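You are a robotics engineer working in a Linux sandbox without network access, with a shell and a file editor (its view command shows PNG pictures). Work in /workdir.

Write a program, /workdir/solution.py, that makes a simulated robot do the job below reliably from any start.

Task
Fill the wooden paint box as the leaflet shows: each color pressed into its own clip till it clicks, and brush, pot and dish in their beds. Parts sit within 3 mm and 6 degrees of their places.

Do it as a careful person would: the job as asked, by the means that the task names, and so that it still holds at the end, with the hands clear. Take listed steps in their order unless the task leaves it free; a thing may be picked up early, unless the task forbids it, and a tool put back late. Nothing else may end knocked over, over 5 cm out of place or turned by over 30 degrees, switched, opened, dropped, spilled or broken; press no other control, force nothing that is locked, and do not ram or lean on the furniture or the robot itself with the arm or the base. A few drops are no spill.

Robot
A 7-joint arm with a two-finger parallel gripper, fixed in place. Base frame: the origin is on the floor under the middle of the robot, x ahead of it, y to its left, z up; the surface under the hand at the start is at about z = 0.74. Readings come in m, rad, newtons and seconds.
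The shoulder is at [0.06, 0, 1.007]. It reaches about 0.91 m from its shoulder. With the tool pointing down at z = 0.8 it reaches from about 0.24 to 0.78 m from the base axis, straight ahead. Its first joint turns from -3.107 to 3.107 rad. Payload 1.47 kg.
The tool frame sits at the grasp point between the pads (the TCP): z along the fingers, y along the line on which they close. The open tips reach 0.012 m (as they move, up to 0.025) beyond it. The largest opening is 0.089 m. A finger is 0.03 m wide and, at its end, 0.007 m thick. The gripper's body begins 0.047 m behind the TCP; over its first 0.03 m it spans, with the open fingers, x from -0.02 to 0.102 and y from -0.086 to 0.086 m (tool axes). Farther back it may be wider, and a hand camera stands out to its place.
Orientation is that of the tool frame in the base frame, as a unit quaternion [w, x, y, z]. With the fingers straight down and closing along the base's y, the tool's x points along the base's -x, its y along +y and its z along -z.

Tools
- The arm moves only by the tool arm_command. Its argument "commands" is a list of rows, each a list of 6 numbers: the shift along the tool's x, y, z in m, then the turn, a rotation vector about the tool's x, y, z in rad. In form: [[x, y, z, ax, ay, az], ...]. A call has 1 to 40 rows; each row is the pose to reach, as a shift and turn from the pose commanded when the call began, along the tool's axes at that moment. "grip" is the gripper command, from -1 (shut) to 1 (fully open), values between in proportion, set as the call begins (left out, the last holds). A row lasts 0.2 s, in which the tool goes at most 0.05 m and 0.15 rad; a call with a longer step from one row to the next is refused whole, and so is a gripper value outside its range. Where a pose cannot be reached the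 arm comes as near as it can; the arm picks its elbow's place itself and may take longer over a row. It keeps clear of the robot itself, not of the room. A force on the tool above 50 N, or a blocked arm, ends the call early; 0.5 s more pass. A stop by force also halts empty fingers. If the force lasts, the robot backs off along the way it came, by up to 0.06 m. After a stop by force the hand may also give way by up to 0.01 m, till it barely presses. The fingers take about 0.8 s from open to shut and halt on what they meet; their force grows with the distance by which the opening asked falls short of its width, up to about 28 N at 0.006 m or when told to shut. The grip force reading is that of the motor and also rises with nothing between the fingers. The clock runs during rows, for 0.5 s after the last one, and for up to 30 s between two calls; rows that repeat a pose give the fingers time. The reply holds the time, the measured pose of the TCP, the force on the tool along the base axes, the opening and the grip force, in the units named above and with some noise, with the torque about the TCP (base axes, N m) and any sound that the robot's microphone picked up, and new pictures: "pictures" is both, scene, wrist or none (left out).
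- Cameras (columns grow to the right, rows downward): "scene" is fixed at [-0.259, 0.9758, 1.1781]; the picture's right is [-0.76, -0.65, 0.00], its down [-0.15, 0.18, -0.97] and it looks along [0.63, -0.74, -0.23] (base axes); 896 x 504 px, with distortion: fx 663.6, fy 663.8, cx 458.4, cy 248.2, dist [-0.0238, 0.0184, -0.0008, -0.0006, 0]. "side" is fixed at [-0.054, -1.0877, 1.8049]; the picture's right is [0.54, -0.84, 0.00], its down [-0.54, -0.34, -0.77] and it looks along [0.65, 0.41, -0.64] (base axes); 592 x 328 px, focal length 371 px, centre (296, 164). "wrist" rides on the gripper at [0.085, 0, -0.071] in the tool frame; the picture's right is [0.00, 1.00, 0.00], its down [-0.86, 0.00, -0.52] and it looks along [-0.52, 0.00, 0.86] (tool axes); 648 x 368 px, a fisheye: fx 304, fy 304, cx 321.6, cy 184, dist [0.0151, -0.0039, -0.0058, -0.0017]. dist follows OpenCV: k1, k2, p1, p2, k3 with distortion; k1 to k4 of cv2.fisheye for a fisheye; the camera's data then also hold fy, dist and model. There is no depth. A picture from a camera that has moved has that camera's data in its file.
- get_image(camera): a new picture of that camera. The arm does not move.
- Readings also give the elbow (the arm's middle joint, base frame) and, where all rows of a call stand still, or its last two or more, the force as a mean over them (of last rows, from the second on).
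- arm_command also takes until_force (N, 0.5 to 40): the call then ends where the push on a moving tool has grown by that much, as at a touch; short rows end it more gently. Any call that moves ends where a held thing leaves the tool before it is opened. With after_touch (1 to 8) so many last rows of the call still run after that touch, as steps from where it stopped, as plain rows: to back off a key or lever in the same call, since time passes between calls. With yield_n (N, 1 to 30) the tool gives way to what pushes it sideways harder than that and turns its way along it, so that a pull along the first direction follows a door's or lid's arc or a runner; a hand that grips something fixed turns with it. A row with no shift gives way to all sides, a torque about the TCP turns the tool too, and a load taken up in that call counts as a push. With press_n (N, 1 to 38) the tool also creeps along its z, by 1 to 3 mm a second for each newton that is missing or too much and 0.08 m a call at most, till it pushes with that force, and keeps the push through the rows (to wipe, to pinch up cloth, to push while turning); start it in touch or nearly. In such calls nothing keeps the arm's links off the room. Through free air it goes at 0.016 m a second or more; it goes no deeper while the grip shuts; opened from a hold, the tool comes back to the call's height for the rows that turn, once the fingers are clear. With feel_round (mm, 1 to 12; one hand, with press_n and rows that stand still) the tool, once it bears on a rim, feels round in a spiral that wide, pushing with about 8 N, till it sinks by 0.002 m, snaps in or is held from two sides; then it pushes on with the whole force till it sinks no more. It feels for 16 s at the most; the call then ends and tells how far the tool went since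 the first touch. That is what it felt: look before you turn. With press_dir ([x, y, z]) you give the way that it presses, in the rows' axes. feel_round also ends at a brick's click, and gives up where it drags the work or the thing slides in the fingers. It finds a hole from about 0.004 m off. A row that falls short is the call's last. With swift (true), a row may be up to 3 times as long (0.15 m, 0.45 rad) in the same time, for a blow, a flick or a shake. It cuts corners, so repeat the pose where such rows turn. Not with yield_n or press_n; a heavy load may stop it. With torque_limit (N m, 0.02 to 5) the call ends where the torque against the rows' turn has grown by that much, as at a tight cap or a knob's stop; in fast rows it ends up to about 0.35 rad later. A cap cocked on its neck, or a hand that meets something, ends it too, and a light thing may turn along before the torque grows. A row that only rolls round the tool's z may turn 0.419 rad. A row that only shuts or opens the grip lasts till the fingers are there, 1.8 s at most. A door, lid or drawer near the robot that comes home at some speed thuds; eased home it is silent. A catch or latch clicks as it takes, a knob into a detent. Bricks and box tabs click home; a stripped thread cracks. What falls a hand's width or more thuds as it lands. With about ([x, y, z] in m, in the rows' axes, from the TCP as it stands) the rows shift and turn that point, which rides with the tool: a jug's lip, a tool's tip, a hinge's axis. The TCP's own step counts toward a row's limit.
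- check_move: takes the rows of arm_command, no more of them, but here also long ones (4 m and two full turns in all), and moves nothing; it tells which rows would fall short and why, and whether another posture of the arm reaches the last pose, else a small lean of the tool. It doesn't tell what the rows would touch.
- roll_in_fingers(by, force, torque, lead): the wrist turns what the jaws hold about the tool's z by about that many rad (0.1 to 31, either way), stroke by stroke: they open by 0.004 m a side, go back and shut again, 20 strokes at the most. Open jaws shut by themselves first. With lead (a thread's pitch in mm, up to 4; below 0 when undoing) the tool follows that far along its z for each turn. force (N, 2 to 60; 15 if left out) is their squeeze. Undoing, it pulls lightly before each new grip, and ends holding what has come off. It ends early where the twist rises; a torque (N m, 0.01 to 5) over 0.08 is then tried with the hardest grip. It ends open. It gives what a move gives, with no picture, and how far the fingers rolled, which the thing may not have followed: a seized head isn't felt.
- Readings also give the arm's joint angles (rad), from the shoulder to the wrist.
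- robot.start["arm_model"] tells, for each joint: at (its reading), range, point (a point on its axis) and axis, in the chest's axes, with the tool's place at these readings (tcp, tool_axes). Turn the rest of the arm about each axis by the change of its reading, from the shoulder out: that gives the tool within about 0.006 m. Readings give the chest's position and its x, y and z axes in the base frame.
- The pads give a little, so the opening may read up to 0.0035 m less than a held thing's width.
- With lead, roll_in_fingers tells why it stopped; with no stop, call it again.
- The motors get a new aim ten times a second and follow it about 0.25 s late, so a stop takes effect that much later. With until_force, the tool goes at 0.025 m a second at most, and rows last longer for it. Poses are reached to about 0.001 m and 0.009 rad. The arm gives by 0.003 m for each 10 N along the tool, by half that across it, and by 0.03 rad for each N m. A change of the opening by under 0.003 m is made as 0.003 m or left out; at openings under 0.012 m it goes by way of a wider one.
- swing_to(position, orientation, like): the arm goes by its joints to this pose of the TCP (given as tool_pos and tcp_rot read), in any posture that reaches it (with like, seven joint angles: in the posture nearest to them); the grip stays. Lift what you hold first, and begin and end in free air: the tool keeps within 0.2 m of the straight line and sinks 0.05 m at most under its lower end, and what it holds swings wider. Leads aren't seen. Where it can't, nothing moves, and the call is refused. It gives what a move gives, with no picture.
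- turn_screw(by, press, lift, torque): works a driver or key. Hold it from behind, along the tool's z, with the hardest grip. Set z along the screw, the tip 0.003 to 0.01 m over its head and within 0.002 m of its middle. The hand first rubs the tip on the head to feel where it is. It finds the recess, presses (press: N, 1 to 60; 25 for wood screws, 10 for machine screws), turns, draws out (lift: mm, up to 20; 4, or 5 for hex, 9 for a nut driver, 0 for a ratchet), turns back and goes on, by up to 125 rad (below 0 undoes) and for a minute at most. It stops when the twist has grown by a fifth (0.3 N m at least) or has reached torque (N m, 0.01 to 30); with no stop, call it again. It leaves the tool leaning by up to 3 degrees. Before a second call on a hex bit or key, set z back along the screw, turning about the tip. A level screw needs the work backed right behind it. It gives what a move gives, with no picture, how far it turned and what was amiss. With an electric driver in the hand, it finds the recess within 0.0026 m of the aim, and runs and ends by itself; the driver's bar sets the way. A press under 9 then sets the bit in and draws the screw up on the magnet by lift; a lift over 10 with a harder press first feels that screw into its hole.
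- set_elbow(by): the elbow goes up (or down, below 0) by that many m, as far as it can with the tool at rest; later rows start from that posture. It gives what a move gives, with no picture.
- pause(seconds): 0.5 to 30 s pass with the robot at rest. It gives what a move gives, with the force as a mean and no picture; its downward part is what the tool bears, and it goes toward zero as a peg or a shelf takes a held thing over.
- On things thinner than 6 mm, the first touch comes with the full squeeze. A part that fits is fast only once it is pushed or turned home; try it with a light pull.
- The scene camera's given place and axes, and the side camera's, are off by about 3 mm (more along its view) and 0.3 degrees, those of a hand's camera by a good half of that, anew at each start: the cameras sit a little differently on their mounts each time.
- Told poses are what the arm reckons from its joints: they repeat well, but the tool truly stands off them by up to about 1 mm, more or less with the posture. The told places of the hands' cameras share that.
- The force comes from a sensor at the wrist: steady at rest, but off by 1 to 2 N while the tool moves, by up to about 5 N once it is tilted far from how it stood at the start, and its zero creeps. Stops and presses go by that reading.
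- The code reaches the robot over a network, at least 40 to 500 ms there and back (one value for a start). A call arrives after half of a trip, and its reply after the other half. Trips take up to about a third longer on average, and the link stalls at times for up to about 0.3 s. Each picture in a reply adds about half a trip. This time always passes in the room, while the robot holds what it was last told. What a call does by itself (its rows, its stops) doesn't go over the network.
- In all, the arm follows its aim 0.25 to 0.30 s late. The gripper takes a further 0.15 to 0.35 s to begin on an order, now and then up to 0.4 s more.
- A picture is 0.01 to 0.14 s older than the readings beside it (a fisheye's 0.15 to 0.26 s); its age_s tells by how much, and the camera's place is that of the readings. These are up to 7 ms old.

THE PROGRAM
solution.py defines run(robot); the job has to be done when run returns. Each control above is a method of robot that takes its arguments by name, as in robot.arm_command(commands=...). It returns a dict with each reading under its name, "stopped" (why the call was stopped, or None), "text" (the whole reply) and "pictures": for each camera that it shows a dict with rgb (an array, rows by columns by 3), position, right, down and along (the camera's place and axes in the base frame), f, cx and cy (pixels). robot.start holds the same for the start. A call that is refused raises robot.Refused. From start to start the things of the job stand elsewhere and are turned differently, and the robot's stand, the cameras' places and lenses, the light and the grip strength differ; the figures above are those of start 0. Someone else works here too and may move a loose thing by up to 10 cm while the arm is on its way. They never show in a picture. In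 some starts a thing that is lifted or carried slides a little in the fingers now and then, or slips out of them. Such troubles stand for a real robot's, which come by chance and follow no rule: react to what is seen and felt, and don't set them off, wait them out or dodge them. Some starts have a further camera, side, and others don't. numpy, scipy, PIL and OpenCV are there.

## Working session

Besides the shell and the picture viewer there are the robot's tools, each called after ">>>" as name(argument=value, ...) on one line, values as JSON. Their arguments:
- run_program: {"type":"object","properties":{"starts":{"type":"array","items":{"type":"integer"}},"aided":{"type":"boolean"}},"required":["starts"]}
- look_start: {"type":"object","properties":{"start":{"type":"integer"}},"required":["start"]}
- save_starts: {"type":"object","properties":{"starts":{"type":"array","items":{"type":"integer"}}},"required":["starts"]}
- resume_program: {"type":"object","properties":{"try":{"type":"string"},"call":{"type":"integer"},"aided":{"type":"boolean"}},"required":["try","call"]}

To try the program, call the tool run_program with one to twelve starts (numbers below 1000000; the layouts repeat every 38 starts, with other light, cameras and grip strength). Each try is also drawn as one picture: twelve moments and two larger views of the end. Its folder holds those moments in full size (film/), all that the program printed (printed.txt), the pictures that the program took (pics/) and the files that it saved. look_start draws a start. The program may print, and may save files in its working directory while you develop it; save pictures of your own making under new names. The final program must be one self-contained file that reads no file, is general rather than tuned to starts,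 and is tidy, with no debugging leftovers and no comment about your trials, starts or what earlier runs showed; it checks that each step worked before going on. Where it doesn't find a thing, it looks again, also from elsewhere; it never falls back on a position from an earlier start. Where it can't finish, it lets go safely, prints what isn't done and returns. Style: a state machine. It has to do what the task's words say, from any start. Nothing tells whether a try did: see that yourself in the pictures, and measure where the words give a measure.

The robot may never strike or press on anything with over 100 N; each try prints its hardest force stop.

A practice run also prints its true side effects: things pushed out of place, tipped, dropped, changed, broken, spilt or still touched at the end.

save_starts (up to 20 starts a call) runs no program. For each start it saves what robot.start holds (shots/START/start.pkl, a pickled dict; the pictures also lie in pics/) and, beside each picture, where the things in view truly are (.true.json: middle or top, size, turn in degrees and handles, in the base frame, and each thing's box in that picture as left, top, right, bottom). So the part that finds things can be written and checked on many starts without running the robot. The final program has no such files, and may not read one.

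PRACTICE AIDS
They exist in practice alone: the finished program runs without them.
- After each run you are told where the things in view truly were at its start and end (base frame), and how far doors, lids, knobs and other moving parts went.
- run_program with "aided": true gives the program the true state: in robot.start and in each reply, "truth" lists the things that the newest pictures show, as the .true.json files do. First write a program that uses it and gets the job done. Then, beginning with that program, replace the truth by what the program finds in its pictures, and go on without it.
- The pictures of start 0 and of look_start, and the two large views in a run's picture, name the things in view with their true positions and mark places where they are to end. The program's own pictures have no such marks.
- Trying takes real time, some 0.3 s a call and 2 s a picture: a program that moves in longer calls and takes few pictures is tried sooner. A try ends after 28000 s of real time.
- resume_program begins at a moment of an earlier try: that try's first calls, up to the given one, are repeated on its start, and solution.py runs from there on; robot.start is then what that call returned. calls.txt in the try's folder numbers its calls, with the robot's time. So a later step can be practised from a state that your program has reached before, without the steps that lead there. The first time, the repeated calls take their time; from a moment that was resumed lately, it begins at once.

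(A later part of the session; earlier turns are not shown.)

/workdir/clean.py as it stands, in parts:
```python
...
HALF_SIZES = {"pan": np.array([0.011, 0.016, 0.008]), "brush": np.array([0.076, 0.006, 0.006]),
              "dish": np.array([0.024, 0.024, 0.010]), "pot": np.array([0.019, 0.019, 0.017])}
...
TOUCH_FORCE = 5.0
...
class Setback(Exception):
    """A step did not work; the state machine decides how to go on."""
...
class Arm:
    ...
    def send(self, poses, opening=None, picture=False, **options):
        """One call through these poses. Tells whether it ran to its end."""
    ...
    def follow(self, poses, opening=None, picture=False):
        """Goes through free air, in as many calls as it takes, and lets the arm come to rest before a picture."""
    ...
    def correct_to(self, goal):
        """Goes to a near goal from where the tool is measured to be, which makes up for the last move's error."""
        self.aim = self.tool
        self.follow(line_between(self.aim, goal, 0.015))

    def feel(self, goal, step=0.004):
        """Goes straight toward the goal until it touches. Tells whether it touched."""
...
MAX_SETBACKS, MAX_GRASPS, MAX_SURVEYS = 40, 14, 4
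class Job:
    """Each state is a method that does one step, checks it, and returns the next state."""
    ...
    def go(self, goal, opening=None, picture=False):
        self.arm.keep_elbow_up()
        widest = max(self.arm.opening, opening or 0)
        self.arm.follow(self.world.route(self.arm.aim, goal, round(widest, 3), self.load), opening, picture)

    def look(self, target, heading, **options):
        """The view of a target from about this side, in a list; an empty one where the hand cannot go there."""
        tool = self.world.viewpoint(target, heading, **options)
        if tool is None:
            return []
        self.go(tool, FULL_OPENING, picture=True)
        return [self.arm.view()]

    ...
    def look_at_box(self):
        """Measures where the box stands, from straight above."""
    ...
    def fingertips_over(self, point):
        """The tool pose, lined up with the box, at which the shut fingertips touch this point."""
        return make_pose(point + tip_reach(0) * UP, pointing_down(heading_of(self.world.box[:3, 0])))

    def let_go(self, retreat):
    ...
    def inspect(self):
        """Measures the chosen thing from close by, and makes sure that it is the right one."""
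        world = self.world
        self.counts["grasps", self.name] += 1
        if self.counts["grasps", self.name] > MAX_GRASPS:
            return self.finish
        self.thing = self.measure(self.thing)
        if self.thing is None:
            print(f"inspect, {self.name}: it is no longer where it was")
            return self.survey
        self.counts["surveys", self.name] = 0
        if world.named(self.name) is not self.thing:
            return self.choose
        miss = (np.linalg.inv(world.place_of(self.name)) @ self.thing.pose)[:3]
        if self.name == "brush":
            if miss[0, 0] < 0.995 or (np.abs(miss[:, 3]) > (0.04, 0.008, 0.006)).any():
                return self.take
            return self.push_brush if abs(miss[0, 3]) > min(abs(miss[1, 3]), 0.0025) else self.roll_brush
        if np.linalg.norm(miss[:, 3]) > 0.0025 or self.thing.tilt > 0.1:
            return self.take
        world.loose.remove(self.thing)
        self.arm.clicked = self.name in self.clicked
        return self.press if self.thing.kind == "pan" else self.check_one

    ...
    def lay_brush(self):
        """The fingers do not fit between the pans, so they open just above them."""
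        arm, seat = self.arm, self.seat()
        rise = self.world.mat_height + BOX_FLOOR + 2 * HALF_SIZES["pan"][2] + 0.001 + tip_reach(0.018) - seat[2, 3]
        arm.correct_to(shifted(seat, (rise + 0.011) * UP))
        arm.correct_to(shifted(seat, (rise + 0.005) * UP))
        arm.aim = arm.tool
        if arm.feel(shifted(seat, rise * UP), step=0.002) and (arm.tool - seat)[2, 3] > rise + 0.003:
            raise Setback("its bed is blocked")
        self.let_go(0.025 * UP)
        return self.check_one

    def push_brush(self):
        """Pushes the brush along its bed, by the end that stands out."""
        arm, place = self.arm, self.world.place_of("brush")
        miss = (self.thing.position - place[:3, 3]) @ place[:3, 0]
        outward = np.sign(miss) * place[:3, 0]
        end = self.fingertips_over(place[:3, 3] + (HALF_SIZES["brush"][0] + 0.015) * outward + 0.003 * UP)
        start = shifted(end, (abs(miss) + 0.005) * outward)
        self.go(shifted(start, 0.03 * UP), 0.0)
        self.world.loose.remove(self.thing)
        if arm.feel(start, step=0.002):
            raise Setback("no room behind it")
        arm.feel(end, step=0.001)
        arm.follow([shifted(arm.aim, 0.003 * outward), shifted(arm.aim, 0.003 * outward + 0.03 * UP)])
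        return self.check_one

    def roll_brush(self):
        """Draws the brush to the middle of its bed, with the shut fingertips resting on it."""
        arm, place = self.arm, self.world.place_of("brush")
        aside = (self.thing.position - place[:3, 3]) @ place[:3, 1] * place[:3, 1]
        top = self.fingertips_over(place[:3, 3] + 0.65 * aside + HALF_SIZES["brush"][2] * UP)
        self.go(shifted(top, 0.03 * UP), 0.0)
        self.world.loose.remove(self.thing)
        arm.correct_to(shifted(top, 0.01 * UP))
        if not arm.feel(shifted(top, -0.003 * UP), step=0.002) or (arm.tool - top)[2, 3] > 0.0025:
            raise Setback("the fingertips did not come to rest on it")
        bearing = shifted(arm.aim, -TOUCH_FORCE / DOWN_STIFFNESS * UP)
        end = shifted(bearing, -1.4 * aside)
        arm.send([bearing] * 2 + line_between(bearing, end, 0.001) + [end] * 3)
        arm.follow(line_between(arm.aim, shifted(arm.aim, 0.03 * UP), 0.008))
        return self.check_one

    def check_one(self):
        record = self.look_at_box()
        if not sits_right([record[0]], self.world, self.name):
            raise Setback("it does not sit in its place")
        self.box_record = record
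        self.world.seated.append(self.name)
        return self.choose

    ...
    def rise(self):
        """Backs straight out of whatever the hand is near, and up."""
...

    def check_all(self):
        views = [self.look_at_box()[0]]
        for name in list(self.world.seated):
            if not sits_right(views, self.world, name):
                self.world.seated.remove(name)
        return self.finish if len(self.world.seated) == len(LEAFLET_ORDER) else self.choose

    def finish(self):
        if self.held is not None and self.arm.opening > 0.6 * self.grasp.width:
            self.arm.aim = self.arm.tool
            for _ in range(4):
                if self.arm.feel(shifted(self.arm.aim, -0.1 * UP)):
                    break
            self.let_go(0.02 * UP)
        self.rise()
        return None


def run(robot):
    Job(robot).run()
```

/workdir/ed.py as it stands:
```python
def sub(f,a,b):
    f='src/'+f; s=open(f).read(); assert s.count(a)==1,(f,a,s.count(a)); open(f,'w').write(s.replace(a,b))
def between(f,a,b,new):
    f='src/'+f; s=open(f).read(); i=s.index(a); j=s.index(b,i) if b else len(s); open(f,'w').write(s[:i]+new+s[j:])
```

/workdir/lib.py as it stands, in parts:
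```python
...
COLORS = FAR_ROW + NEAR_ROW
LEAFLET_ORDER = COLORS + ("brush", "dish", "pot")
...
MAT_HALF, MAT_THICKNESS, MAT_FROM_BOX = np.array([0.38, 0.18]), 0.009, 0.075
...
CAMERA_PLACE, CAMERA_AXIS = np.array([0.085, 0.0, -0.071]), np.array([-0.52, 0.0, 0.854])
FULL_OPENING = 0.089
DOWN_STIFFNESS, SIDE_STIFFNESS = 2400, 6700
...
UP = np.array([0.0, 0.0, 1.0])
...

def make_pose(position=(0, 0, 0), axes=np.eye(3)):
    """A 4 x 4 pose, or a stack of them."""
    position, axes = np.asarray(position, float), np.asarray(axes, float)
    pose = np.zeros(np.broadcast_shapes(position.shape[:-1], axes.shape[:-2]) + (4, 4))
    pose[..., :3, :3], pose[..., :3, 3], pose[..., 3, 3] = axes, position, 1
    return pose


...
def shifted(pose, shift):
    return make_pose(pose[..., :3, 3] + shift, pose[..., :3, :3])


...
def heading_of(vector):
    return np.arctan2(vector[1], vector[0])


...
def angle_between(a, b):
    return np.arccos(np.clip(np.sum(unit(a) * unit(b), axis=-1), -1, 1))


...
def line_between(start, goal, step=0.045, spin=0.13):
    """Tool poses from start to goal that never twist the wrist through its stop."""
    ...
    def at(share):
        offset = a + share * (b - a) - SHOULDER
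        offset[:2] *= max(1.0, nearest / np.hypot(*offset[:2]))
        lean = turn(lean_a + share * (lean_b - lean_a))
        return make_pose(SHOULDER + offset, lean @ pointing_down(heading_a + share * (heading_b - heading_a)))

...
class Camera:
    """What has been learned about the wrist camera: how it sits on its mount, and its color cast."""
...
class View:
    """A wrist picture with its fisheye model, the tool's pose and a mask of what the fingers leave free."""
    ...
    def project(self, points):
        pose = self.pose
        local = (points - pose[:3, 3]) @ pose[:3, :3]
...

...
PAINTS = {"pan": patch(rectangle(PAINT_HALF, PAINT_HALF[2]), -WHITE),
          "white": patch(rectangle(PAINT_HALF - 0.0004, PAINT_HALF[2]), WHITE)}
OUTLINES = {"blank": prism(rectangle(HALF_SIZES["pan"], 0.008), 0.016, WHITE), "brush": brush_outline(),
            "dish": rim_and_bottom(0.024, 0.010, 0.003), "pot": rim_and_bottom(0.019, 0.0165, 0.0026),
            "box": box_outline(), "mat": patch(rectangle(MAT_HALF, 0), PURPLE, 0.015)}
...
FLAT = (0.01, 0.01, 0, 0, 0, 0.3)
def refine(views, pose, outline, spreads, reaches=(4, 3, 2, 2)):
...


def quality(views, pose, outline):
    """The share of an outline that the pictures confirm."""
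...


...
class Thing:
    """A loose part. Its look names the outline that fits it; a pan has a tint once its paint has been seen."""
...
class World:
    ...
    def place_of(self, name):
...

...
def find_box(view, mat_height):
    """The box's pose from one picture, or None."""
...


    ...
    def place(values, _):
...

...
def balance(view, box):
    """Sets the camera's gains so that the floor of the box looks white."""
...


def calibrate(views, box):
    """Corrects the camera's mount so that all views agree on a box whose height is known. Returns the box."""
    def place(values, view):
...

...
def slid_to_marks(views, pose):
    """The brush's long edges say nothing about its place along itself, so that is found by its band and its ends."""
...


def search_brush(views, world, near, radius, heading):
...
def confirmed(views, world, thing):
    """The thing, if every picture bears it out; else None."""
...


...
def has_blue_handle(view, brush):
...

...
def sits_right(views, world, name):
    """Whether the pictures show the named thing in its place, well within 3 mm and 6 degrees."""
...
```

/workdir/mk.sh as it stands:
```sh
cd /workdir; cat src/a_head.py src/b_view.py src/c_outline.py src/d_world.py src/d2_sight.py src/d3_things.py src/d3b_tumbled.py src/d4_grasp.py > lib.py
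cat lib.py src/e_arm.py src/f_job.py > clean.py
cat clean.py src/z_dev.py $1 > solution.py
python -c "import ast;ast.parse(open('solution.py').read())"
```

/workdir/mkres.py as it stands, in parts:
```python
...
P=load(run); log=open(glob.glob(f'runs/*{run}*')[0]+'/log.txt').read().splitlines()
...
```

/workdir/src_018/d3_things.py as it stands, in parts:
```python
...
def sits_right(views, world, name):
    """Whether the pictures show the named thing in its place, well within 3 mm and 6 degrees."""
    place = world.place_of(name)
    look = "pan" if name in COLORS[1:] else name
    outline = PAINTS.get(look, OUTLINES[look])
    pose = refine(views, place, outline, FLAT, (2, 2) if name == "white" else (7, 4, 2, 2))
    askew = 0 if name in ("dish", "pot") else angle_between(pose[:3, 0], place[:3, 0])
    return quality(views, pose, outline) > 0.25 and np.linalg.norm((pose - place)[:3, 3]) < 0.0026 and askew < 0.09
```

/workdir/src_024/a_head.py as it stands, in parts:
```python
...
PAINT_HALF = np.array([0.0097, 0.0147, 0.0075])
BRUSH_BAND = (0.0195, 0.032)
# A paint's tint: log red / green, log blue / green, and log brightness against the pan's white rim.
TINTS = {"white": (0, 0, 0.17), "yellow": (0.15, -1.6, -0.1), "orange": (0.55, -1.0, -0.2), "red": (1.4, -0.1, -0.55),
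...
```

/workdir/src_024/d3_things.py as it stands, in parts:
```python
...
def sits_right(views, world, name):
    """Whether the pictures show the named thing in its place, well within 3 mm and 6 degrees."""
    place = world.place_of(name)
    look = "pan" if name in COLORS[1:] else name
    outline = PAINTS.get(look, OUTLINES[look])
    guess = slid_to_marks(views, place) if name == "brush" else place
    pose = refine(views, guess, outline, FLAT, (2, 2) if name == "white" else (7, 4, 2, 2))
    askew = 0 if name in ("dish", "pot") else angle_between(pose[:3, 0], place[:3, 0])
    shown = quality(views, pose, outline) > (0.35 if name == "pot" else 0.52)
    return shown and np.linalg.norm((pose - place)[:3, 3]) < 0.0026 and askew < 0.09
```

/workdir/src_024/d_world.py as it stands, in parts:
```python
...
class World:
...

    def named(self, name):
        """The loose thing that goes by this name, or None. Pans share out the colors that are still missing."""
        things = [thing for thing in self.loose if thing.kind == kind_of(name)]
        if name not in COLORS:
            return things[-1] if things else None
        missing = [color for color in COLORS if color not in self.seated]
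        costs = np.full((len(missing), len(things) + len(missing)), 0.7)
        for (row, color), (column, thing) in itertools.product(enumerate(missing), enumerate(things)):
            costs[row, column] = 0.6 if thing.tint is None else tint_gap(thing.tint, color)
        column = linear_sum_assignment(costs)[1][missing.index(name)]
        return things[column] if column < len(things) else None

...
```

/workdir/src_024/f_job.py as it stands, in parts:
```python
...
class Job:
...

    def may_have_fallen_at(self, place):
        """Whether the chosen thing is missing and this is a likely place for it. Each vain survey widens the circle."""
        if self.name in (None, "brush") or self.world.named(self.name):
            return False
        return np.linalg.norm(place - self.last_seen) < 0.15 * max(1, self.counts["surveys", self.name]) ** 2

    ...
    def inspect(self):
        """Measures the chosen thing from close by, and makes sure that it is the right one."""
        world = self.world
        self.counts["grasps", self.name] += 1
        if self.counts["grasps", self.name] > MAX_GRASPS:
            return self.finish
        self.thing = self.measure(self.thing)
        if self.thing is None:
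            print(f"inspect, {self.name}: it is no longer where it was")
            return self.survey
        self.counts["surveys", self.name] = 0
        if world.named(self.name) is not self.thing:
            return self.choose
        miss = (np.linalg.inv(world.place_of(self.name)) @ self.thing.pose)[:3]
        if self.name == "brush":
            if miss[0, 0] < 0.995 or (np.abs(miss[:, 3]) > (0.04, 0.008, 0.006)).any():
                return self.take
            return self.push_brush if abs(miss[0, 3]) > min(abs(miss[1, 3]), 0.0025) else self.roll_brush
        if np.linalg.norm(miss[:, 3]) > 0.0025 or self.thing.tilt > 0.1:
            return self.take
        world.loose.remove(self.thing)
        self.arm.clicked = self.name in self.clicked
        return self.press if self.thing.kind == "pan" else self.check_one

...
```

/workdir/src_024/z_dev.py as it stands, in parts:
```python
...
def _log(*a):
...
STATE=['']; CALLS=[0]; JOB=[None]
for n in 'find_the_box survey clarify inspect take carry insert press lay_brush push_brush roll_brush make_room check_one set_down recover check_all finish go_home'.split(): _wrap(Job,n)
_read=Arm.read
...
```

```bash
cd /workdir; cat mkres.py; cat > t_load.py <<'E'
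import json,glob,os
from lib import *
def load(run):
    out=[]
    for f in sorted(glob.glob(f'runs/{run}/pics/*_wrist.json'),key=lambda f:int(os.path.basename(f).split('_')[0])):
        p=json.load(open(f)); p['file']=f.replace('.json','.png'); p['n']=int(os.path.basename(f).split('_')[0])
        A=np.column_stack([p[k] for k in('right','down','along')]); A=Rotation.from_matrix(A).as_matrix()
        C=np.column_stack([[0,1,0],[-0.854,0,-0.52],[-0.52,0,0.854]]); C=Rotation.from_matrix(C).as_matrix()
        p['tool']=make_pose(p['position'],A)@np.linalg.inv(make_pose(CAMERA_PLACE,C)); out.append(p)
    return out
def view(p,cam,opening=FULL_OPENING):
    q=dict(p); q['rgb']=cv2.imread(p['file'])[...,::-1]; return View(q,p['tool'],opening,cam)
def setup(P,h=0.7485):
    cam=Camera(); v=view(P[1],cam); box=find_box(v,0.749); balance(v,box); box[2,3]=h
    box=calibrate([v]+[view(p,cam) for p in P[2:6]],box); return cam,box
def checks(P,box):
    "pictures taken from the look_at_box pose"
    return [p for p in P if np.linalg.norm(p['tool'][:3,3]-P[6]['tool'][:3,3])<0.008 and np.abs(p['tool']-P[6]['tool'])[:3,:3].max()<0.05]
E
cat > t_b2.py <<'E'
from t_load import *
import sys
run=sys.argv[1]; P=load(run); cam,box=setup(P); print(box[:3,3],cam.mount[:3,3]); T=[]
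for p in checks(P,box):
    v=view(p,cam); box=refine([v],box,OUTLINES['box'],FLAT,(8,5,3,2)); W=World(box,box); place=W.place_of('brush')
    pose=refine([v],slid_to_marks([v],place),OUTLINES['brush'],FLAT,(7,4,2,2)); q=quality([v],pose,OUTLINES['brush'])
    if has_blue_handle(v,Thing('brush',pose)) and q>0.3 and p['n']>int(sys.argv[2]):
        print(p['n'],box[:2,3].round(4),((pose-place)[:3,3]@place[:3,:3]*1e3).round(1),np.degrees(angle_between(pose[:3,0],place[:3,0])).round(1),q.round(2),sits_right([v],W,'brush'))
        im=cv2.imread(p['file']); c=v.project(place[:3,3]).astype(int); im=cv2.resize(im[c[1]-45:c[1]+45,c[0]-150:c[0]+150],None,fx=2,fy=2,interpolation=cv2.INTER_CUBIC); cv2.putText(im,str(p['n']),(4,20),0,.7,(0,0,255),2); T.append(im)
T=T[:1]+T[1::max(1,len(T)//7)][:7]
while len(T)%2: T.append(0*T[0])
cv2.imwrite('v/a.png',np.vstack([np.hstack(T[i:i+2]) for i in range(0,len(T),2)]))
E
export OMP_NUM_THREADS=1; python t_b2.py 026_start355072 500; python t_b2.py 026_start480686 400
```

```text
# usage: mkres.py RUN CALL  -> writes src/z_res.py that restores the job's knowledge at that call of the try
from rv import *
import re
run,call=sys.argv[1],int(sys.argv[2])
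P=load(run); log=open(glob.glob(f'runs/*{run}*')[0]+'/log.txt').read().splitlines()
last=0
for l in log:
    m=re.search(r'^== .* call (\d+)',l)
    if m and int(m.group(1))>call: break
    m=re.search(r'^ +pic (\d+)',l)
    if m: last=int(m.group(1))
p=P[last]
s=f'''
def _start(self):
    self.arm.camera.mount=np.array({p['mount'].tolist()}); self.arm.camera.gains=np.array({p['gains'].tolist()},np.float32)
    self.world=World(np.array({p['box'].tolist()}),np.array({p['mat'].tolist()})); self.world.seated={p['seated']}
    self.clicked=[n for n in self.world.seated if n in COLORS]
    self.rise(); self.box_record=self.look_at_box()
    return self.survey
_start.__name__='find_the_box'; Job.find_the_box=_start
'''
open('src/z_res.py','w').write(s); print(last,p['state'],p['seated'])
[0.53383209 0.04753642 0.7485    ] [-0.00155079 -0.00051983 -0.00210538]
522 [0.537  0.0482] [-0.8 -3.3  0. ] 0.8 0.92 False
541 [0.537  0.0483] [-0.9 -3.   0. ] 0.6 0.91 False
558 [0.5372 0.0484] [-0.7 -3.1  0. ] 0.8 0.92 False
577 [0.5374 0.0484] [-0.7 -2.9  0. ] 0.8 0.91 False
596 [0.5372 0.0483] [-0.7 -3.   0. ] 0.9 0.91 False
614 [0.5371 0.0481] [-0.7 -3.   0. ] 0.6 0.92 False
631 [0.5373 0.0484] [-0.7 -3.5  0. ] 0.5 0.93 False
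650 [0.5371 0.0483] [-0.7 -3.1  0. ] 0.9 0.9 False
669 [0.537  0.0483] [-0.8 -3.3  0. ] 0.9 0.9 False
687 [0.5372 0.0483] [-0.8 -3.3  0. ] 1.0 0.92 False
704 [0.5372 0.0484] [-0.8 -3.1  0. ] 0.9 0.91 False
722 [0.5373 0.0484] [-0.6 -3.3  0. ] 1.0 0.91 False
739 [0.5371 0.0484] [-0.7  0.9  0. ] 0.3 0.87 True
755 [0.5372 0.0485] [-0.9  0.8  0. ] 0.4 0.87 True
772 [0.5373 0.0484] [-0.8  0.9  0. ] 0.3 0.87 True
773 [0.5372 0.0484] [-0.8  1.   0. ] 0.3 0.87 True
[0.53526767 0.04875064 0.7485    ] [0.00209072 0.00110866 0.00028235]
467 [0.5379 0.0493] [-0.  -2.9  0. ] 0.3 0.87 False
486 [0.5381 0.0493] [-0.2 -3.   0. ] 0.1 0.88 False
511 [0.5379 0.0494] [-0.1 -3.3  0. ] 0.4 0.88 False
530 [0.538  0.0493] [-0.  -3.2  0. ] 0.2 0.86 False
555 [0.5379 0.0492] [-0.1 -3.3  0. ] 0.4 0.88 False
574 [0.5381 0.0494] [-0.2 -3.1  0. ] 0.3 0.86 False
597 [0.5381 0.0495] [-0.1 -3.1  0. ] 0.6 0.86 False
616 [0.538  0.0495] [-0.1 -3.1  0. ] 0.3 0.88 False
639 [0.5381 0.0494] [-0.1 -3.   0. ] 0.3 0.89 False
657 [0.5379 0.0496] [-0.1 -2.8  0. ] 0.0 0.88 False
682 [0.5381 0.0494] [-0.1 -2.9  0. ] 0.5 0.87 False
701 [0.5379 0.0495] [-0.2 -3.   0. ] 0.3 0.88 False
726 [0.538  0.0495] [-0.1 -3.1  0. ] 0.4 0.85 False
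744 [0.538  0.0495] [-0.1 -2.8  0. ] 0.0 0.88 False
769 [0.5381 0.0497] [-0. -3.  0.] 0.3 0.87 False
788 [0.538  0.0495] [-0.1 -2.8  0. ] 0.0 0.87 False
817 [0.538  0.0495] [-0.1 -3.   0. ] 0.2 0.89 False
835 [0.5381 0.0498] [ 0.  -2.7  0. ] 0.5 0.88 False
858 [0.5381 0.0495] [-0.2 -3.   0. ] 0.3 0.89 False
876 [0.5382 0.0492] [-0.2 -2.8  0. ] 0.0 0.87 False
901 [0.5382 0.0494] [ 0.  -2.8  0. ] 0.1 0.88 False
919 [0.538  0.0495] [-0.  -2.7  0. ] 0.3 0.87 False
942 [0.5382 0.0494] [-0. -3.  0.] 0.3 0.88 False
960 [0.538  0.0493] [-0.2 -2.8  0. ] 0.1 0.87 False
985 [0.5381 0.0495] [-0.2 -2.7  0. ] 0.3 0.87 False
1003 [0.5382 0.0493] [ 0.  -3.1  0. ] 0.5 0.85 False
1022 [0.5383 0.0496] [-0.1 -2.6  0. ] 0.3 0.87 False
1040 [0.5383 0.0494] [-0.  -2.7  0. ] 0.0 0.89 False
```

View /workdir/v/a.png

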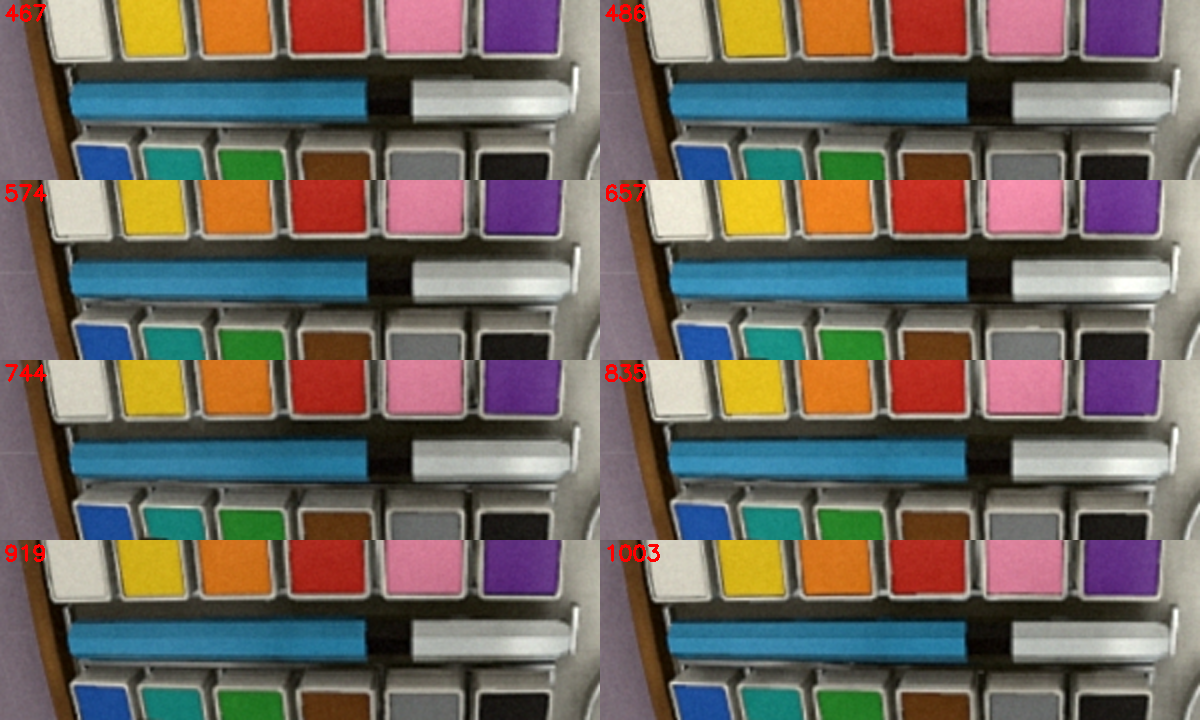

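```bash
cd /workdir; export OMP_NUM_THREADS=1; cat > t_b3.py <<'E'
from t_load import *
TR={'024_start610809':2,'024_start667701':0,'024_start414824':.6,'024_start99488':.2,'024_start208232':-.8,'024_start320765':.7,'024_start463734':0,'024_start590188':-.4,'024_start229630':-.5,'024_start500477':0,'024_start591975':-.5,'024_start944978':1,
'026_start945720':-.5,'026_start28024':0,'026_start646393':0,'026_start95327':2.4,'026_start480686':-2.2,'026_start370698':0,'026_start326335':-1,'026_start236396':.2,'026_start355072':1.8,'026_start757491':1,'026_start869593':-.5,'026_start772714':-1.3}
import pickle; D=[]
for run,t in TR.items():
    P=load(run); cam,box=setup(P,0.7482); p=checks(P,box)[-1]; v=view(p,cam); box=refine([v],box,OUTLINES['box'],FLAT,(8,5,3,2)); W=World(box,box)
    D.append((run,t,v,box))
pickle.dump(D,open('v/b3.pkl','wb'))
E
python t_b3.py; cat > t_b4.py <<'E'
from lib import *
import pickle
R=[]
for run,t,v,box in pickle.load(open('v/b3.pkl','rb')):
    W=World(box,box); place=W.place_of('brush')
    pose=refine([v],slid_to_marks([v],place),OUTLINES['brush'],FLAT,(7,4,2,2)); m=(pose-place)[:3,3]@place[:3,:3]*1e3
    pm=[(refine([v],W.place_of(c),PAINTS['pan'],FLAT,(7,4,2,2))-W.place_of(c))[:3,3]@place[:3,:3]*1e3 for c in COLORS[1:]]
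    R.append((t,m[1],m[1]-t,m[0],np.mean(pm[:5],0)[1],np.mean(pm[5:],0)[1])); print(run[9:],np.round(R[-1],1),end=' | ')
print(); print(np.mean(R,0).round(2),np.std(R,0).round(2))
E
python t_b4.py; grep -A14 "== roll_brush" runs/022_start84/log.txt | cut -c1-140; grep "sits brush" runs/022_start84/log.txt; grep -n "swing_to" runs/026_start480686/calls.txt | head -4; ls runs/026_start480686/pics | grep png | sed -n '95,125p' | tr '\n' ' ' | sed 's/_wrist.png//g'
```

```text
610809 [ 2.   0.5 -1.5 -0.1  0.1 -0.2] | 667701 [ 0.  -0.5 -0.5 -0.1  0.2 -0. ] | 414824 [ 0.6 -0.1 -0.7 -1.2  0.1  0. ] | 99488 [ 0.2 -0.6 -0.8 -0.7  0.1 -0.1] | 208232 [-0.8 -1.4 -0.6 -0.6  0.1  0. ] | 320765 [ 0.7 -0.2 -0.9 -0.9  0.1 -0.1] | 463734 [ 0.  -0.5 -0.5 -1.2  0.1  0. ] | 590188 [-0.4 -0.8 -0.4  0.2  0.1 -0. ] | 229630 [-0.5 -0.9 -0.4 -1.3  0.2 -0.1] | 500477 [ 0.  -0.6 -0.6 -0.8  0.2  0. ] | 591975 [-0.5 -1.  -0.5  0.1  0.1 -0.1] | 944978 [ 1.  -0.3 -1.3  0.1  0.1 -0.1] | 945720 [-0.5 -0.6 -0.1 -1.1  0.1 -0. ] | 28024 [ 0.  -0.6 -0.6  0.4  0.2  0.1] | 646393 [ 0.  -1.2 -1.2 -1.2  0.1 -0. ] | 95327 [ 2.4  1.5 -0.9 -0.3  0.1 -0.1] | 480686 [-2.2 -2.7 -0.5 -0.   0.  -0. ] | 370698 [ 0.  -0.7 -0.7 -0.8  0.1 -0.1] | 326335 [-1.  -0.8  0.2 -0.5  0.2 -0.1] | 236396 [ 0.2 -0.6 -0.8 -0.1  0.1  0. ] | 355072 [ 1.8  1.  -0.8 -0.8  0.2  0.1] | 757491 [ 1.  -0.5 -1.5  0.6  0.1 -0.1] | 869593 [-0.5 -1.  -0.5 -0.9  0.2  0.1] | 772714 [-1.3 -1.6 -0.3 -0.2  0.2 -0.1] | 
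[ 0.09 -0.59 -0.68 -0.48  0.14 -0.03] [1.02 0.8  0.39 0.56 0.05 0.07]
== roll_brush brush t 982.6 call 25
      [0.5388, 0.1317, 0.8295]  F [-0.1, 0.1, 0.7] gap 0.0  
      [0.5382, 0.1314, 0.827]  F [-0.3, -0.3, 0.6] gap 0.0  
      [0.5379, 0.1313, 0.8076]  F [0.0, 0.0, 0.5] gap 0.0  
      [0.5383, 0.1312, 0.7973]  F [-0.8, -0.4, 2.4] gap 0.0 stopped in row 7: the force on the tool changed by as much a 
      [0.5328, 0.1314, 0.7979]  F [-0.4, -0.7, 3.8] gap 0.0  
      [0.5325, 0.1312, 0.8254]  F [-0.5, 0.0, 0.5] gap 0.0  
== check_one brush t 998.6 call 31
      pic 20
   sits brush True [-0.9, -1.3, 0.0] 0.1 0.9
   box [0.5357, 0.1001, 0.7483] -89.56
== inspect dish t 1003.0 call 32
      pic 21
      pic 22
   recognise [21, 22] [0.5937, -0.2576, 0.7583] ('dish', [0.5938, -0.2576, 0.7583], 0, 0.92)
   sits brush True [-0.9, -1.3, 0.0] 0.1 0.9
   sits brush True [-1.0, -1.4, 0.0] 0.1 0.92
1:1 4.1 s swing_to
414:414 1106.0 s swing_to
415:415 1107.0 s swing_to
456:456 1255.3 s swing_to
120 123 124 127 129 131 132 137 156 158 160 161 166 183 184 186 189 193 212 213 216 218 222 240 242 244 246 251 270 271 273 
```

```bash
cd /workdir; export OMP_NUM_THREADS=1; cat > t_b5.py <<'E'
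from t_load import *
import sys
for run,n0 in(('026_start355072',520),('026_start480686',467)):
    P=load(run); cam,box=setup(P,0.7482); C=checks(P,box); k=0
    for i,p in enumerate(P[:-1]):
        if p in C: box=refine([view(p,cam)],box,OUTLINES['box'],FLAT,(8,5,3,2))
        W=World(box,box); place=W.place_of('brush')
        def near(p): return np.linalg.norm(np.array(p['position'])+0.1635*np.array(p['along'])-place[:3,3])<0.02 and abs(p['tool'][:3,0]@box[:3,0])>0.8
        if p['n']>n0 and near(p) and near(P[i+1]) and k<5:
            k+=1; V=[view(p,cam),view(P[i+1],cam)]
            b=search_brush(V,W,place[:3,3],0.012,heading_of(place[:3,0])); b=confirmed(V,W,b)
            b2=refine(V,box,OUTLINES['box'],FLAT,(8,5,3,2)); pl2=World(b2,b2).place_of('brush')
            f=lambda a,c:((a-c)[:3,3]@c[:3,:3]*1e3).round(1)
            print(run,p['n'],f(b.pose,place),'box in same views',f(b2,box),f(b.pose,pl2),[f(refine([v],b.pose,OUTLINES['brush'],FLAT),refine([v],box,OUTLINES['box'],FLAT)@make_pose((-.0315,0,0.018)))[:2].tolist() for v in V])
E
python t_b5.py; cat > t_b6.py <<'E'
from lib import *
import pickle
D=pickle.load(open('v/b3.pkl','rb'))
def test(name,outline,rs=(7,4,2,2)):
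    R=[]
    for run,t,v,box in D:
        place=World(box,box).place_of('brush'); g=refine([v],slid_to_marks([v],place),OUTLINES['brush'],FLAT,(7,4,2,2))
        pose=refine([v],g,outline,FLAT,rs); R.append(((pose-place)[:3,3]@place[:3,1]*1e3)-t)
    print(name,np.mean(R).round(2),np.std(R).round(2))
O=OUTLINES['brush']; long=np.abs(O[:,1,0])>1e-9
test('all',O)
for nm,m in(('handle',O[:,0,0]<0.019),('band',(O[:,0,0]>0.02)&(O[:,0,0]<0.032)),('cap',O[:,0,0]>0.033)):
    for sn,s in(('both',True),('far',O[:,0,1]>0),('near',O[:,0,1]<0)): test(nm+' '+sn,O[long&m&s],(3,2,2))
v,box=D[0][2:]; print(((v.position-World(box,box).place_of('brush')[:3,3])@box[:3,:3]).round(3))
E
python t_b6.py
```

```text
026_start355072 549 [-0.4 -3.6  0. ] box in same views [-0.1 -0.3  0. ] [-0.3 -3.4  0. ] [[-0.5, -3.5], [-0.5, -3.2]]
026_start355072 587 [-0.4 -3.9  0. ] box in same views [ 0.  -0.6  0. ] [-0.4 -3.3  0. ] [[-0.6, -3.2], [-0.2, -3.5]]
026_start355072 622 [-0.7 -3.6  0. ] box in same views [-0.3 -0.3  0. ] [-0.4 -3.4  0. ] [[-0.4, -3.6], [-0.5, -3.2]]
026_start355072 660 [-0.4 -3.8  0. ] box in same views [ 0.  -0.4  0. ] [-0.4 -3.4  0. ] [[-0.5, -3.3], [-0.5, -3.6]]
026_start355072 694 [-0.3 -3.7  0. ] box in same views [ 0.1 -0.4  0. ] [-0.3 -3.4  0. ] [[-0.5, -3.6], [-0.5, -3.2]]
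026_start480686 503 [-0.2 -2.8  0. ] box in same views [-0.3 -0.5  0. ] [ 0.2 -2.4  0. ] [[0.1, -2.2], [0.1, -2.5]]
026_start480686 547 [-0.  -2.5  0. ] box in same views [-0.2 -0.2  0. ] [ 0.1 -2.3  0. ] [[0.2, -2.2], [-0.1, -2.5]]
026_start480686 588 [ 0.1 -2.6  0. ] box in same views [-0.1 -0.3  0. ] [ 0.2 -2.3  0. ] [[0.0, -2.5], [0.2, -2.2]]
026_start480686 630 [ 0.2 -2.3  0. ] box in same views [-0.  -0.1  0. ] [ 0.2 -2.3  0. ] [[0.0, -2.4], [0.2, -2.2]]
026_start480686 674 [ 0.4 -2.3  0. ] box in same views [ 0.1 -0.1  0. ] [ 0.3 -2.3  0. ] [[0.2, -2.1], [0.1, -2.4]]
all -0.68 0.39
handle both -0.62 0.42
handle far -0.84 0.42
handle near -0.1 0.67
band both -1.73 1.44
band far -0.37 1.01
band near -1.97 1.12
cap both -0.51 0.45
cap far -0.95 0.48
cap near -0.55 0.62
[0.04  0.062 0.158]
```

```bash
cd /workdir; export OMP_NUM_THREADS=1; sed -n 405,415p runs/026_start480686/calls.txt | tr '\n' ';'; cat > mkres2.py <<'E'
# usage: mkres2.py RUN NSEATED -> src/z_res.py for a try of the clean build
from t_load import *
import sys
P=load(sys.argv[1]); cam,box=setup(P,0.7482); mat=box@make_pose((0,MAT_FROM_BOX,0))
box=refine([view(checks(P,box)[-1],cam)],box,OUTLINES['box'],FLAT,(8,5,3,2))
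open('src/z_res.py','w').write(f'''
def _start(self):
    self.arm.camera.mount=np.array({cam.mount.tolist()}); self.arm.camera.gains=np.array({cam.gains.tolist()},np.float32)
    self.world=World(np.array({box.tolist()}),np.array({mat.tolist()})); self.world.seated={list(LEAFLET_ORDER[:int(sys.argv[2])])}
    self.clicked=[n for n in self.world.seated if n in COLORS]
    self.rise(); self.box_record=self.look_at_box()
    return self.survey
_start.__name__='find_the_box'; Job.find_the_box=_start
''')
E
python mkres2.py 026_start480686 12
cat > src/z_exp.py <<'E'

def _miss(self):
    world=self.world; place=world.place_of('brush'); along=heading_of(place[:3,0])
    views=[v for h in (along,along+np.pi) for v in self.look(place[:3,3],h)]
    b=confirmed(views,world,search_brush(views,world,place[:3,3],0.012,along))
    world.box=refine(views,world.box,OUTLINES['box'],FLAT,(8,5,3,2))
    m=(np.linalg.inv(world.place_of('brush'))@b.pose)[:3]
    print('miss',(m[:,3]*1e3).round(1),np.degrees(m[1:,0]).round(1),'box',world.box[:2,3].round(4)); return m[:,3]
def _drag(self,at,path,force=5,tag=''):
    arm,place=self.arm,self.world.place_of('brush'); A=place[:3,:3]
    top=self.fingertips_over(place[:3,3]+A@(at[0],at[1],0.006))
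    self.go(shifted(top,0.03*UP),0.0); arm.correct_to(shifted(top,0.01*UP))
    t=arm.feel(shifted(top,-0.003*UP),step=0.002); h=(arm.tool-top)[2,3]
    b=shifted(arm.aim,-force/DOWN_STIFFNESS*UP); p0=arm.tool[:3,3]
    arm.send([b]*2+[shifted(b,A@(x,y,0)) for x,y in path]+[shifted(b,A@(*path[-1],0))]*2)
    print(tag,t,round(h*1e3,1),((arm.tool[:3,3]-p0)@A*1e3).round(1),arm.force.round(1),arm.reply['stopped'],end=' -> ')
    arm.follow(line_between(arm.aim,shifted(arm.aim,0.03*UP),0.008))
def _exp(self):
    self.name='brush'; m=_miss(self)
    for amp,goal in((0.002,0),(0.003,0.002),(0.003,-0.001),(0.002,0)):
        d=goal-m[1]; n=10
        path=[(amp*(-1)**k,d*(k+1)/n) for k in range(n) for _ in range(2)]+[(0,d)]
        _drag(self,(0,m[1]),path,tag=f'wiggle {amp} {d*1e3:.1f}'); m=_miss(self)
    for dx in(0.002,-0.003):
        _drag(self,(0,m[1]),[(dx*k/4,0) for k in range(1,5)],tag=f'drag {dx}'); m=_miss(self)
    for _ in range(3):
        s=np.sign(m[1]); _drag(self,(0,0.0036*s),[(0,-s*0.0072*k/7) for k in range(1,8)],tag='roll'); m=_miss(self)
    return None
_exp.__name__='survey'; Job.survey=_exp
E
sh mk.sh "src/z_res.py src/z_exp.py"
```

```text
405 1089.3 s arm_command;406 1090.7 s arm_command;407 1091.9 s arm_command;408 1093.4 s arm_command;409 1094.8 s arm_command;410 1096.4 s arm_command;411 1101.0 s arm_command;412 1102.7 s arm_command;413 1104.8 s arm_command;414 1106.0 s swing_to;415 1107.0 s swing_to;
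```

>>> resume_program(try="026_start480686", call=412, aided=false)

```text
start 480686: the program ran to its end; ended at 1374 s after 85 calls; force stops 0; side effects: none; picture: runs/027_start480686/film.png
truly, at the start (base frame, m): water pot middle [0.707, 0.19, 0.766], turned -62.0 degrees; mixing dish middle [0.592, -0.322, 0.759], turned 163.0 degrees; water brush middle [0.693, 0.301, 0.76], turned -45.0 degrees; white paint pan middle [0.508, -0.171, 0.757], turned 127.0 degrees; yellow paint pan middle [0.384, 0.252, 0.748], turned -90.0 degrees; orange paint pan middle [0.522, -0.109, 0.757], turned -41.0 degrees; red paint pan middle [0.53, 0.387, 0.757], turned 123.0 degrees; pink paint pan middle [0.442, 0.414, 0.757], turned 120.0 degrees; purple paint pan middle [0.706, -0.155, 0.757], turned 44.0 degrees; blue paint pan middle [0.69, -0.059, 0.757], turned -127.0 degrees; teal paint pan middle [0.478, -0.274, 0.757], turned -174.0 degrees; green paint pan middle [0.386, -0.131, 0.748], turned 98.0 degrees; brown paint pan middle [0.377, 0.022, 0.748], turned 155.0 degrees; grey paint pan middle [0.43, -0.214, 0.757], turned 79.0 degrees; black paint pan middle [0.414, 0.149, 0.752], turned 20.0 degrees; wooden paint box middle [0.535, 0.05, 0.759], turned -90.0 degrees
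truly, at the end (base frame, m): water pot middle [0.708, 0.19, 0.766], turned -62.0 degrees; mixing dish middle [0.593, -0.322, 0.759], turned 163.0 degrees; water brush middle [0.541, 0.082, 0.767], turned -90.0 degrees; white paint pan middle [0.568, 0.147, 0.769], turned 90.0 degrees; yellow paint pan middle [0.567, 0.122, 0.769], turned -90.0 degrees; orange paint pan middle [0.567, 0.097, 0.769], turned -90.0 degrees; red paint pan middle [0.567, 0.072, 0.769], turned 90.0 degrees; pink paint pan middle [0.567, 0.047, 0.769], turned 90.0 degrees; purple paint pan middle [0.567, 0.022, 0.769], turned 90.0 degrees; blue paint pan middle [0.51, 0.147, 0.769], turned -91.0 degrees; teal paint pan middle [0.509, 0.122, 0.769], turned -90.0 degrees; green paint pan middle [0.509, 0.097, 0.769], turned 90.0 degrees; brown paint pan middle [0.509, 0.072, 0.769], turned 90.0 degrees; grey paint pan middle [0.509, 0.047, 0.769], turned 90.0 degrees; black paint pan middle [0.509, 0.022, 0.769], turned 89.0 degrees; wooden paint box middle [0.538, 0.051, 0.759], turned -90.0 degrees
miss [ 0.2 -2.4  0. ] [ 0.4 -0. ] box [0.5377 0.0493]
wiggle 0.002 2.4 True 0.1 [0.1 2.6 0.1] [-0.4 -0.6  3.5] None -> miss [ 0.1 -2.3  0. ] [ 0.4 -0. ] box [0.5378 0.0492]
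wiggle 0.003 4.3 True 0.0 [-0.   5.   0.1] [ 0.  -0.3  4.7] None -> miss [ 0.  -2.3  0. ] [ 0.4 -0. ] box [0.5379 0.0493]
wiggle 0.003 1.3 True 0.3 [-0.4  1.5 -0.4] [-0.3  0.7  4.5] None -> miss [ 0.2 -2.2  0. ] [ 0.4 -0. ] box [0.5379 0.0494]
wiggle 0.002 2.2 True 0.1 [-0.6  2.4 -0.1] [-0.4  0.5  4.1] None -> miss [ 0.1 -2.2  0. ] [ 0.4 -0. ] box [0.5381 0.0493]
drag 0.002 True -0.1 [0.1 0.5 0. ] [-1.3  1.7  3.9] None -> miss [ 0.  -2.1  0. ] [ 0.3 -0. ] box [0.538  0.0492]
drag -0.003 True 0.1 [-1.7  0.6 -0.2] [-0.7 -2.5  3.7] None -> miss [ 0.1 -2.2  0. ] [ 0.3 -0. ] box [0.5379 0.0495]
roll True 0.1 [-0.2  8.7  0.1] [ 0.5 -0.5  3.4] None -> miss [0.  2.9 0. ] [ 0.3 -0. ] box [0.538  0.0493]
roll True 0.2 [-0.2 -6.5  0.6] [-0.2 -0.8  5.4] None -> miss [-0.1 -2.1  0. ] [ 0.4 -0. ] box [0.5379 0.0496]
roll True -0.1 [-0.4  7.9  0.5] [0.3 0.1 3.5] None -> miss [-0.3  3.   0. ] [ 0.3 -0. ] box [0.538  0.0494]
Not done: brush, dish, pot
t 1374.0 pics 21 calls 86
```

```bash
cd /workdir; export OMP_NUM_THREADS=1; python - <<'E'
from ed import *
sub('a_head.py','BRUSH_BAND = (0.0195, 0.032)\n','BRUSH_BAND, BRUSH_FACET = (0.0195, 0.032), 0.0052\n')
sub('d_world.py','''    def named(self, name):''','''    def miss(self, name, thing):
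        """A thing's pose in the frame of the named place."""
        return np.linalg.inv(self.place_of(name)) @ thing.pose

    def in_bed(self, brush):
        """Whether the brush lies along its channel, where it can be pushed or rolled but not taken."""
        miss = self.miss("brush", brush)
        return miss[0, 0] > 0.995 and (np.abs(miss[:3, 3]) < (0.04, 0.008, 0.006)).all()

    def named(self, name):''')
sub('d3_things.py','''    """Whether the pictures show the named thing in its place, well within 3 mm and 6 degrees."""''',
'''    """Whether the pictures show the named pan, dish or pot in its place, well within 3 mm and 6 degrees."""''')
sub('d3_things.py','''    guess = slid_to_marks(views, place) if name == "brush" else place
    pose = refine(views, guess, outline,''','''    pose = refine(views, place, outline,''')
sub('f_job.py','''    def may_have_fallen_at(''','''    def brush_in_bed(self):
        """The brush, measured together with the box from both ends of its bed; or None where it does not lie there."""
        world, place = self.world, self.world.place_of("brush")
        middle, along = place[:3, 3], heading_of(place[:3, 0])
        views = self.look(middle, along) + self.look(middle, along + np.pi)
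        brush = confirmed(views, world, search_brush(views, world, middle, 0.012, along)) if views else None
        if brush is None:
            return None
        world.box = refine(views, world.box, OUTLINES["box"], FLAT, (8, 5, 3, 2))
        return brush if world.in_bed(brush) else None

    def may_have_fallen_at(''')
between('f_job.py','''        miss = (np.linalg.inv(world.place_of(self.name)) @ self.thing.pose)[:3]''','''        self.arm.clicked = self.name in self.clicked''','''@@''')
E
grep -n -B3 -A4 "@@" src/f_job.py; cat ed.py
```

```text
236-        self.counts["surveys", self.name] = 0
237-        if world.named(self.name) is not self.thing:
238-            return self.choose
239:@@        self.arm.clicked = self.name in self.clicked
240-        return self.press if self.thing.kind == "pan" else self.check_one
241-
242-    def take(self):
243-        arm, thing = self.arm, self.thing
def sub(f,a,b):
    f='src/'+f; s=open(f).read(); assert s.count(a)==1,(f,a,s.count(a)); open(f,'w').write(s.replace(a,b))
def between(f,a,b,new):
    f='src/'+f; s=open(f).read(); i=s.index(a); j=s.index(b,i) if b else len(s); open(f,'w').write(s[:i]+new+s[j:])
```

```bash
cd /workdir; export OMP_NUM_THREADS=1; python - <<'E'
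from ed import *
sub('f_job.py','@@','''        if self.name == "brush":
            in_place = world.in_bed(self.thing)
        else:
            in_place = np.linalg.norm(world.miss(self.name, self.thing)[:3, 3]) < 0.0025 and self.thing.tilt < 0.1
        if not in_place:
            return self.take
        world.loose.remove(self.thing)
''')
sub('f_job.py','''        self.arm.clicked = self.name in self.clicked
        return self.press if self.thing.kind == "pan" else self.check_one
''','''        self.arm.clicked = self.name in self.clicked
        return {"pan": self.press, "brush": self.check_brush}.get(self.thing.kind, self.check_one)
''')
between('f_job.py','''            raise Setback("its bed is blocked")''','''    def check_one(self):''','''            raise Setback("its bed is blocked")
        self.let_go(0.025 * UP)
        return self.check_brush

    def check_brush(self):
        """Accepts the brush, or picks the correction that it needs."""
        world = self.world
        self.thing = self.brush_in_bed()
        if self.thing is None:
            raise Setback("it does not lie in its bed")
        miss = world.miss("brush", self.thing)[:3, 3]
        centred = abs(miss[1]) < BRUSH_FACET / 2
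        if centred and abs(miss[0]) < 0.002 and np.linalg.norm(miss) < 0.0029:
            self.box_record = self.look_at_box()
            world.seated.append("brush")
            return self.choose
        self.counts["grasps", "brush"] += 1
        if self.counts["grasps", "brush"] > MAX_GRASPS:
            return self.finish
        return self.push_brush if centred or abs(miss[0]) > 0.0025 else self.roll_brush

    def push_brush(self):
        """Pushes the brush along its bed, by the end that stands out."""
        arm, place = self.arm, self.world.place_of("brush")
        miss = self.world.miss("brush", self.thing)[0, 3]
        outward = np.sign(miss) * place[:3, 0]
        end = self.fingertips_over(place[:3, 3] + (HALF_SIZES["brush"][0] + 0.015) * outward + 0.003 * UP)
        start = shifted(end, (abs(miss) + 0.005) * outward)
        self.go(shifted(start, 0.03 * UP), 0.0)
        if arm.feel(start, step=0.002):
            raise Setback("no room behind it")
        arm.feel(end, step=0.001)
        arm.follow([shifted(arm.aim, 0.003 * outward), shifted(arm.aim, 0.003 * outward + 0.03 * UP)])
        return self.check_brush

    def roll_brush(self):
        """Rolls the eight-sided brush one facet toward the middle of its bed, under the shut fingertips.

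        It rocks back unless the fingertips travel well over a facet's width.
        """
        arm, place = self.arm, self.world.place_of("brush")
        stroke = -1.4 * BRUSH_FACET * np.sign(self.world.miss("brush", self.thing)[1, 3]) * place[:3, 1]
        top = self.fingertips_over(place[:3, 3] - stroke / 2 + HALF_SIZES["brush"][2] * UP)
        self.go(shifted(top, 0.03 * UP), 0.0)
        arm.correct_to(shifted(top, 0.01 * UP))
        if not arm.feel(shifted(top, -0.003 * UP), step=0.002) or (arm.tool - top)[2, 3] > 0.0025:
            raise Setback("the fingertips did not come to rest on it")
        bearing = shifted(arm.aim, -TOUCH_FORCE / DOWN_STIFFNESS * UP)
        end = shifted(bearing, stroke)
        arm.send([bearing] * 2 + line_between(bearing, end, 0.001) + [end] * 3)
        arm.follow(line_between(arm.aim, shifted(arm.aim, 0.03 * UP), 0.008))
        return self.check_brush

''')
between('f_job.py','''    def check_all(self):''','''    def finish(self):''','''    def check_all(self):
        """Looks at everything once more; what no longer sits in its place is done again."""
        world, brush = self.world, self.brush_in_bed()
        if brush is None or np.linalg.norm(world.miss("brush", brush)[:3, 3]) > 0.003:
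            world.seated.remove("brush")
        views = [self.look_at_box()[0]]
        world.seated = [name for name in world.seated if name == "brush" or sits_right(views, world, name)]
        return self.finish if len(world.seated) == len(LEAFLET_ORDER) else self.choose

''')
sub('z_dev.py','push_brush roll_brush make_room','push_brush roll_brush check_brush make_room')
sub('z_dev.py','def run(robot):','''_bib=Job.brush_in_bed
def bib(self):
    b=_bib(self); m=None if b is None else (self.world.miss('brush',b)[:3,3]*1e3).round(1)
    _log('   brush_in_bed',m); print('brush',m); return b
Job.brush_in_bed=bib
def run(robot):''')
E
grep -n "roll_brush" tl.py; sed -i "s/roll_brush='\?\(.\)'\?/&/" tl.py; cat tl.py; sh mk.sh src/z_res.py; python mkres2.py 026_start355072 12; sh mk.sh src/z_res.py; grep -n swing_to runs/026_start355072/calls.txt | head -4; awk 'length>120' clean.py
```

```text
4:ab=dict(survey='S',clarify='c',inspect='i',take='T',carry='C',insert='I',press='P',check_one='k',set_down='D',recover='R',go_home='',lay_brush='L',push_brush='N',roll_brush='O',nudge_brush='N',make_room='M',check_all='A',finish='F',find_the_box='B')
import sys,re,glob
L=open(glob.glob(f'runs/*{sys.argv[1]}*')[0]+'/log.txt').read().splitlines()
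ev=[(m.group(1),m.group(2),float(m.group(3))) for l in L for m in [re.match(r'== (\w+) (\w+) t (\S+)',l)] if m]
ab=dict(survey='S',clarify='c',inspect='i',take='T',carry='C',insert='I',press='P',check_one='k',set_down='D',recover='R',go_home='',lay_brush='L',push_brush='N',roll_brush='O',nudge_brush='N',make_room='M',check_all='A',finish='F',find_the_box='B')
cur=None;out=''
for (s,n,t),(_,_,t2) in zip(ev,ev[1:]+ev[-1:]):
    if n!=cur: out+=f'\n{n} @{t:.0f}: '; cur=n
    out+=ab[s]+(f'({t2-t:.0f})' if t2-t>70 else '')
print(out)
1:1 4.0 s swing_to
430:430 1081.4 s swing_to
431:431 1082.4 s swing_to
470:470 1216.5 s swing_to
```

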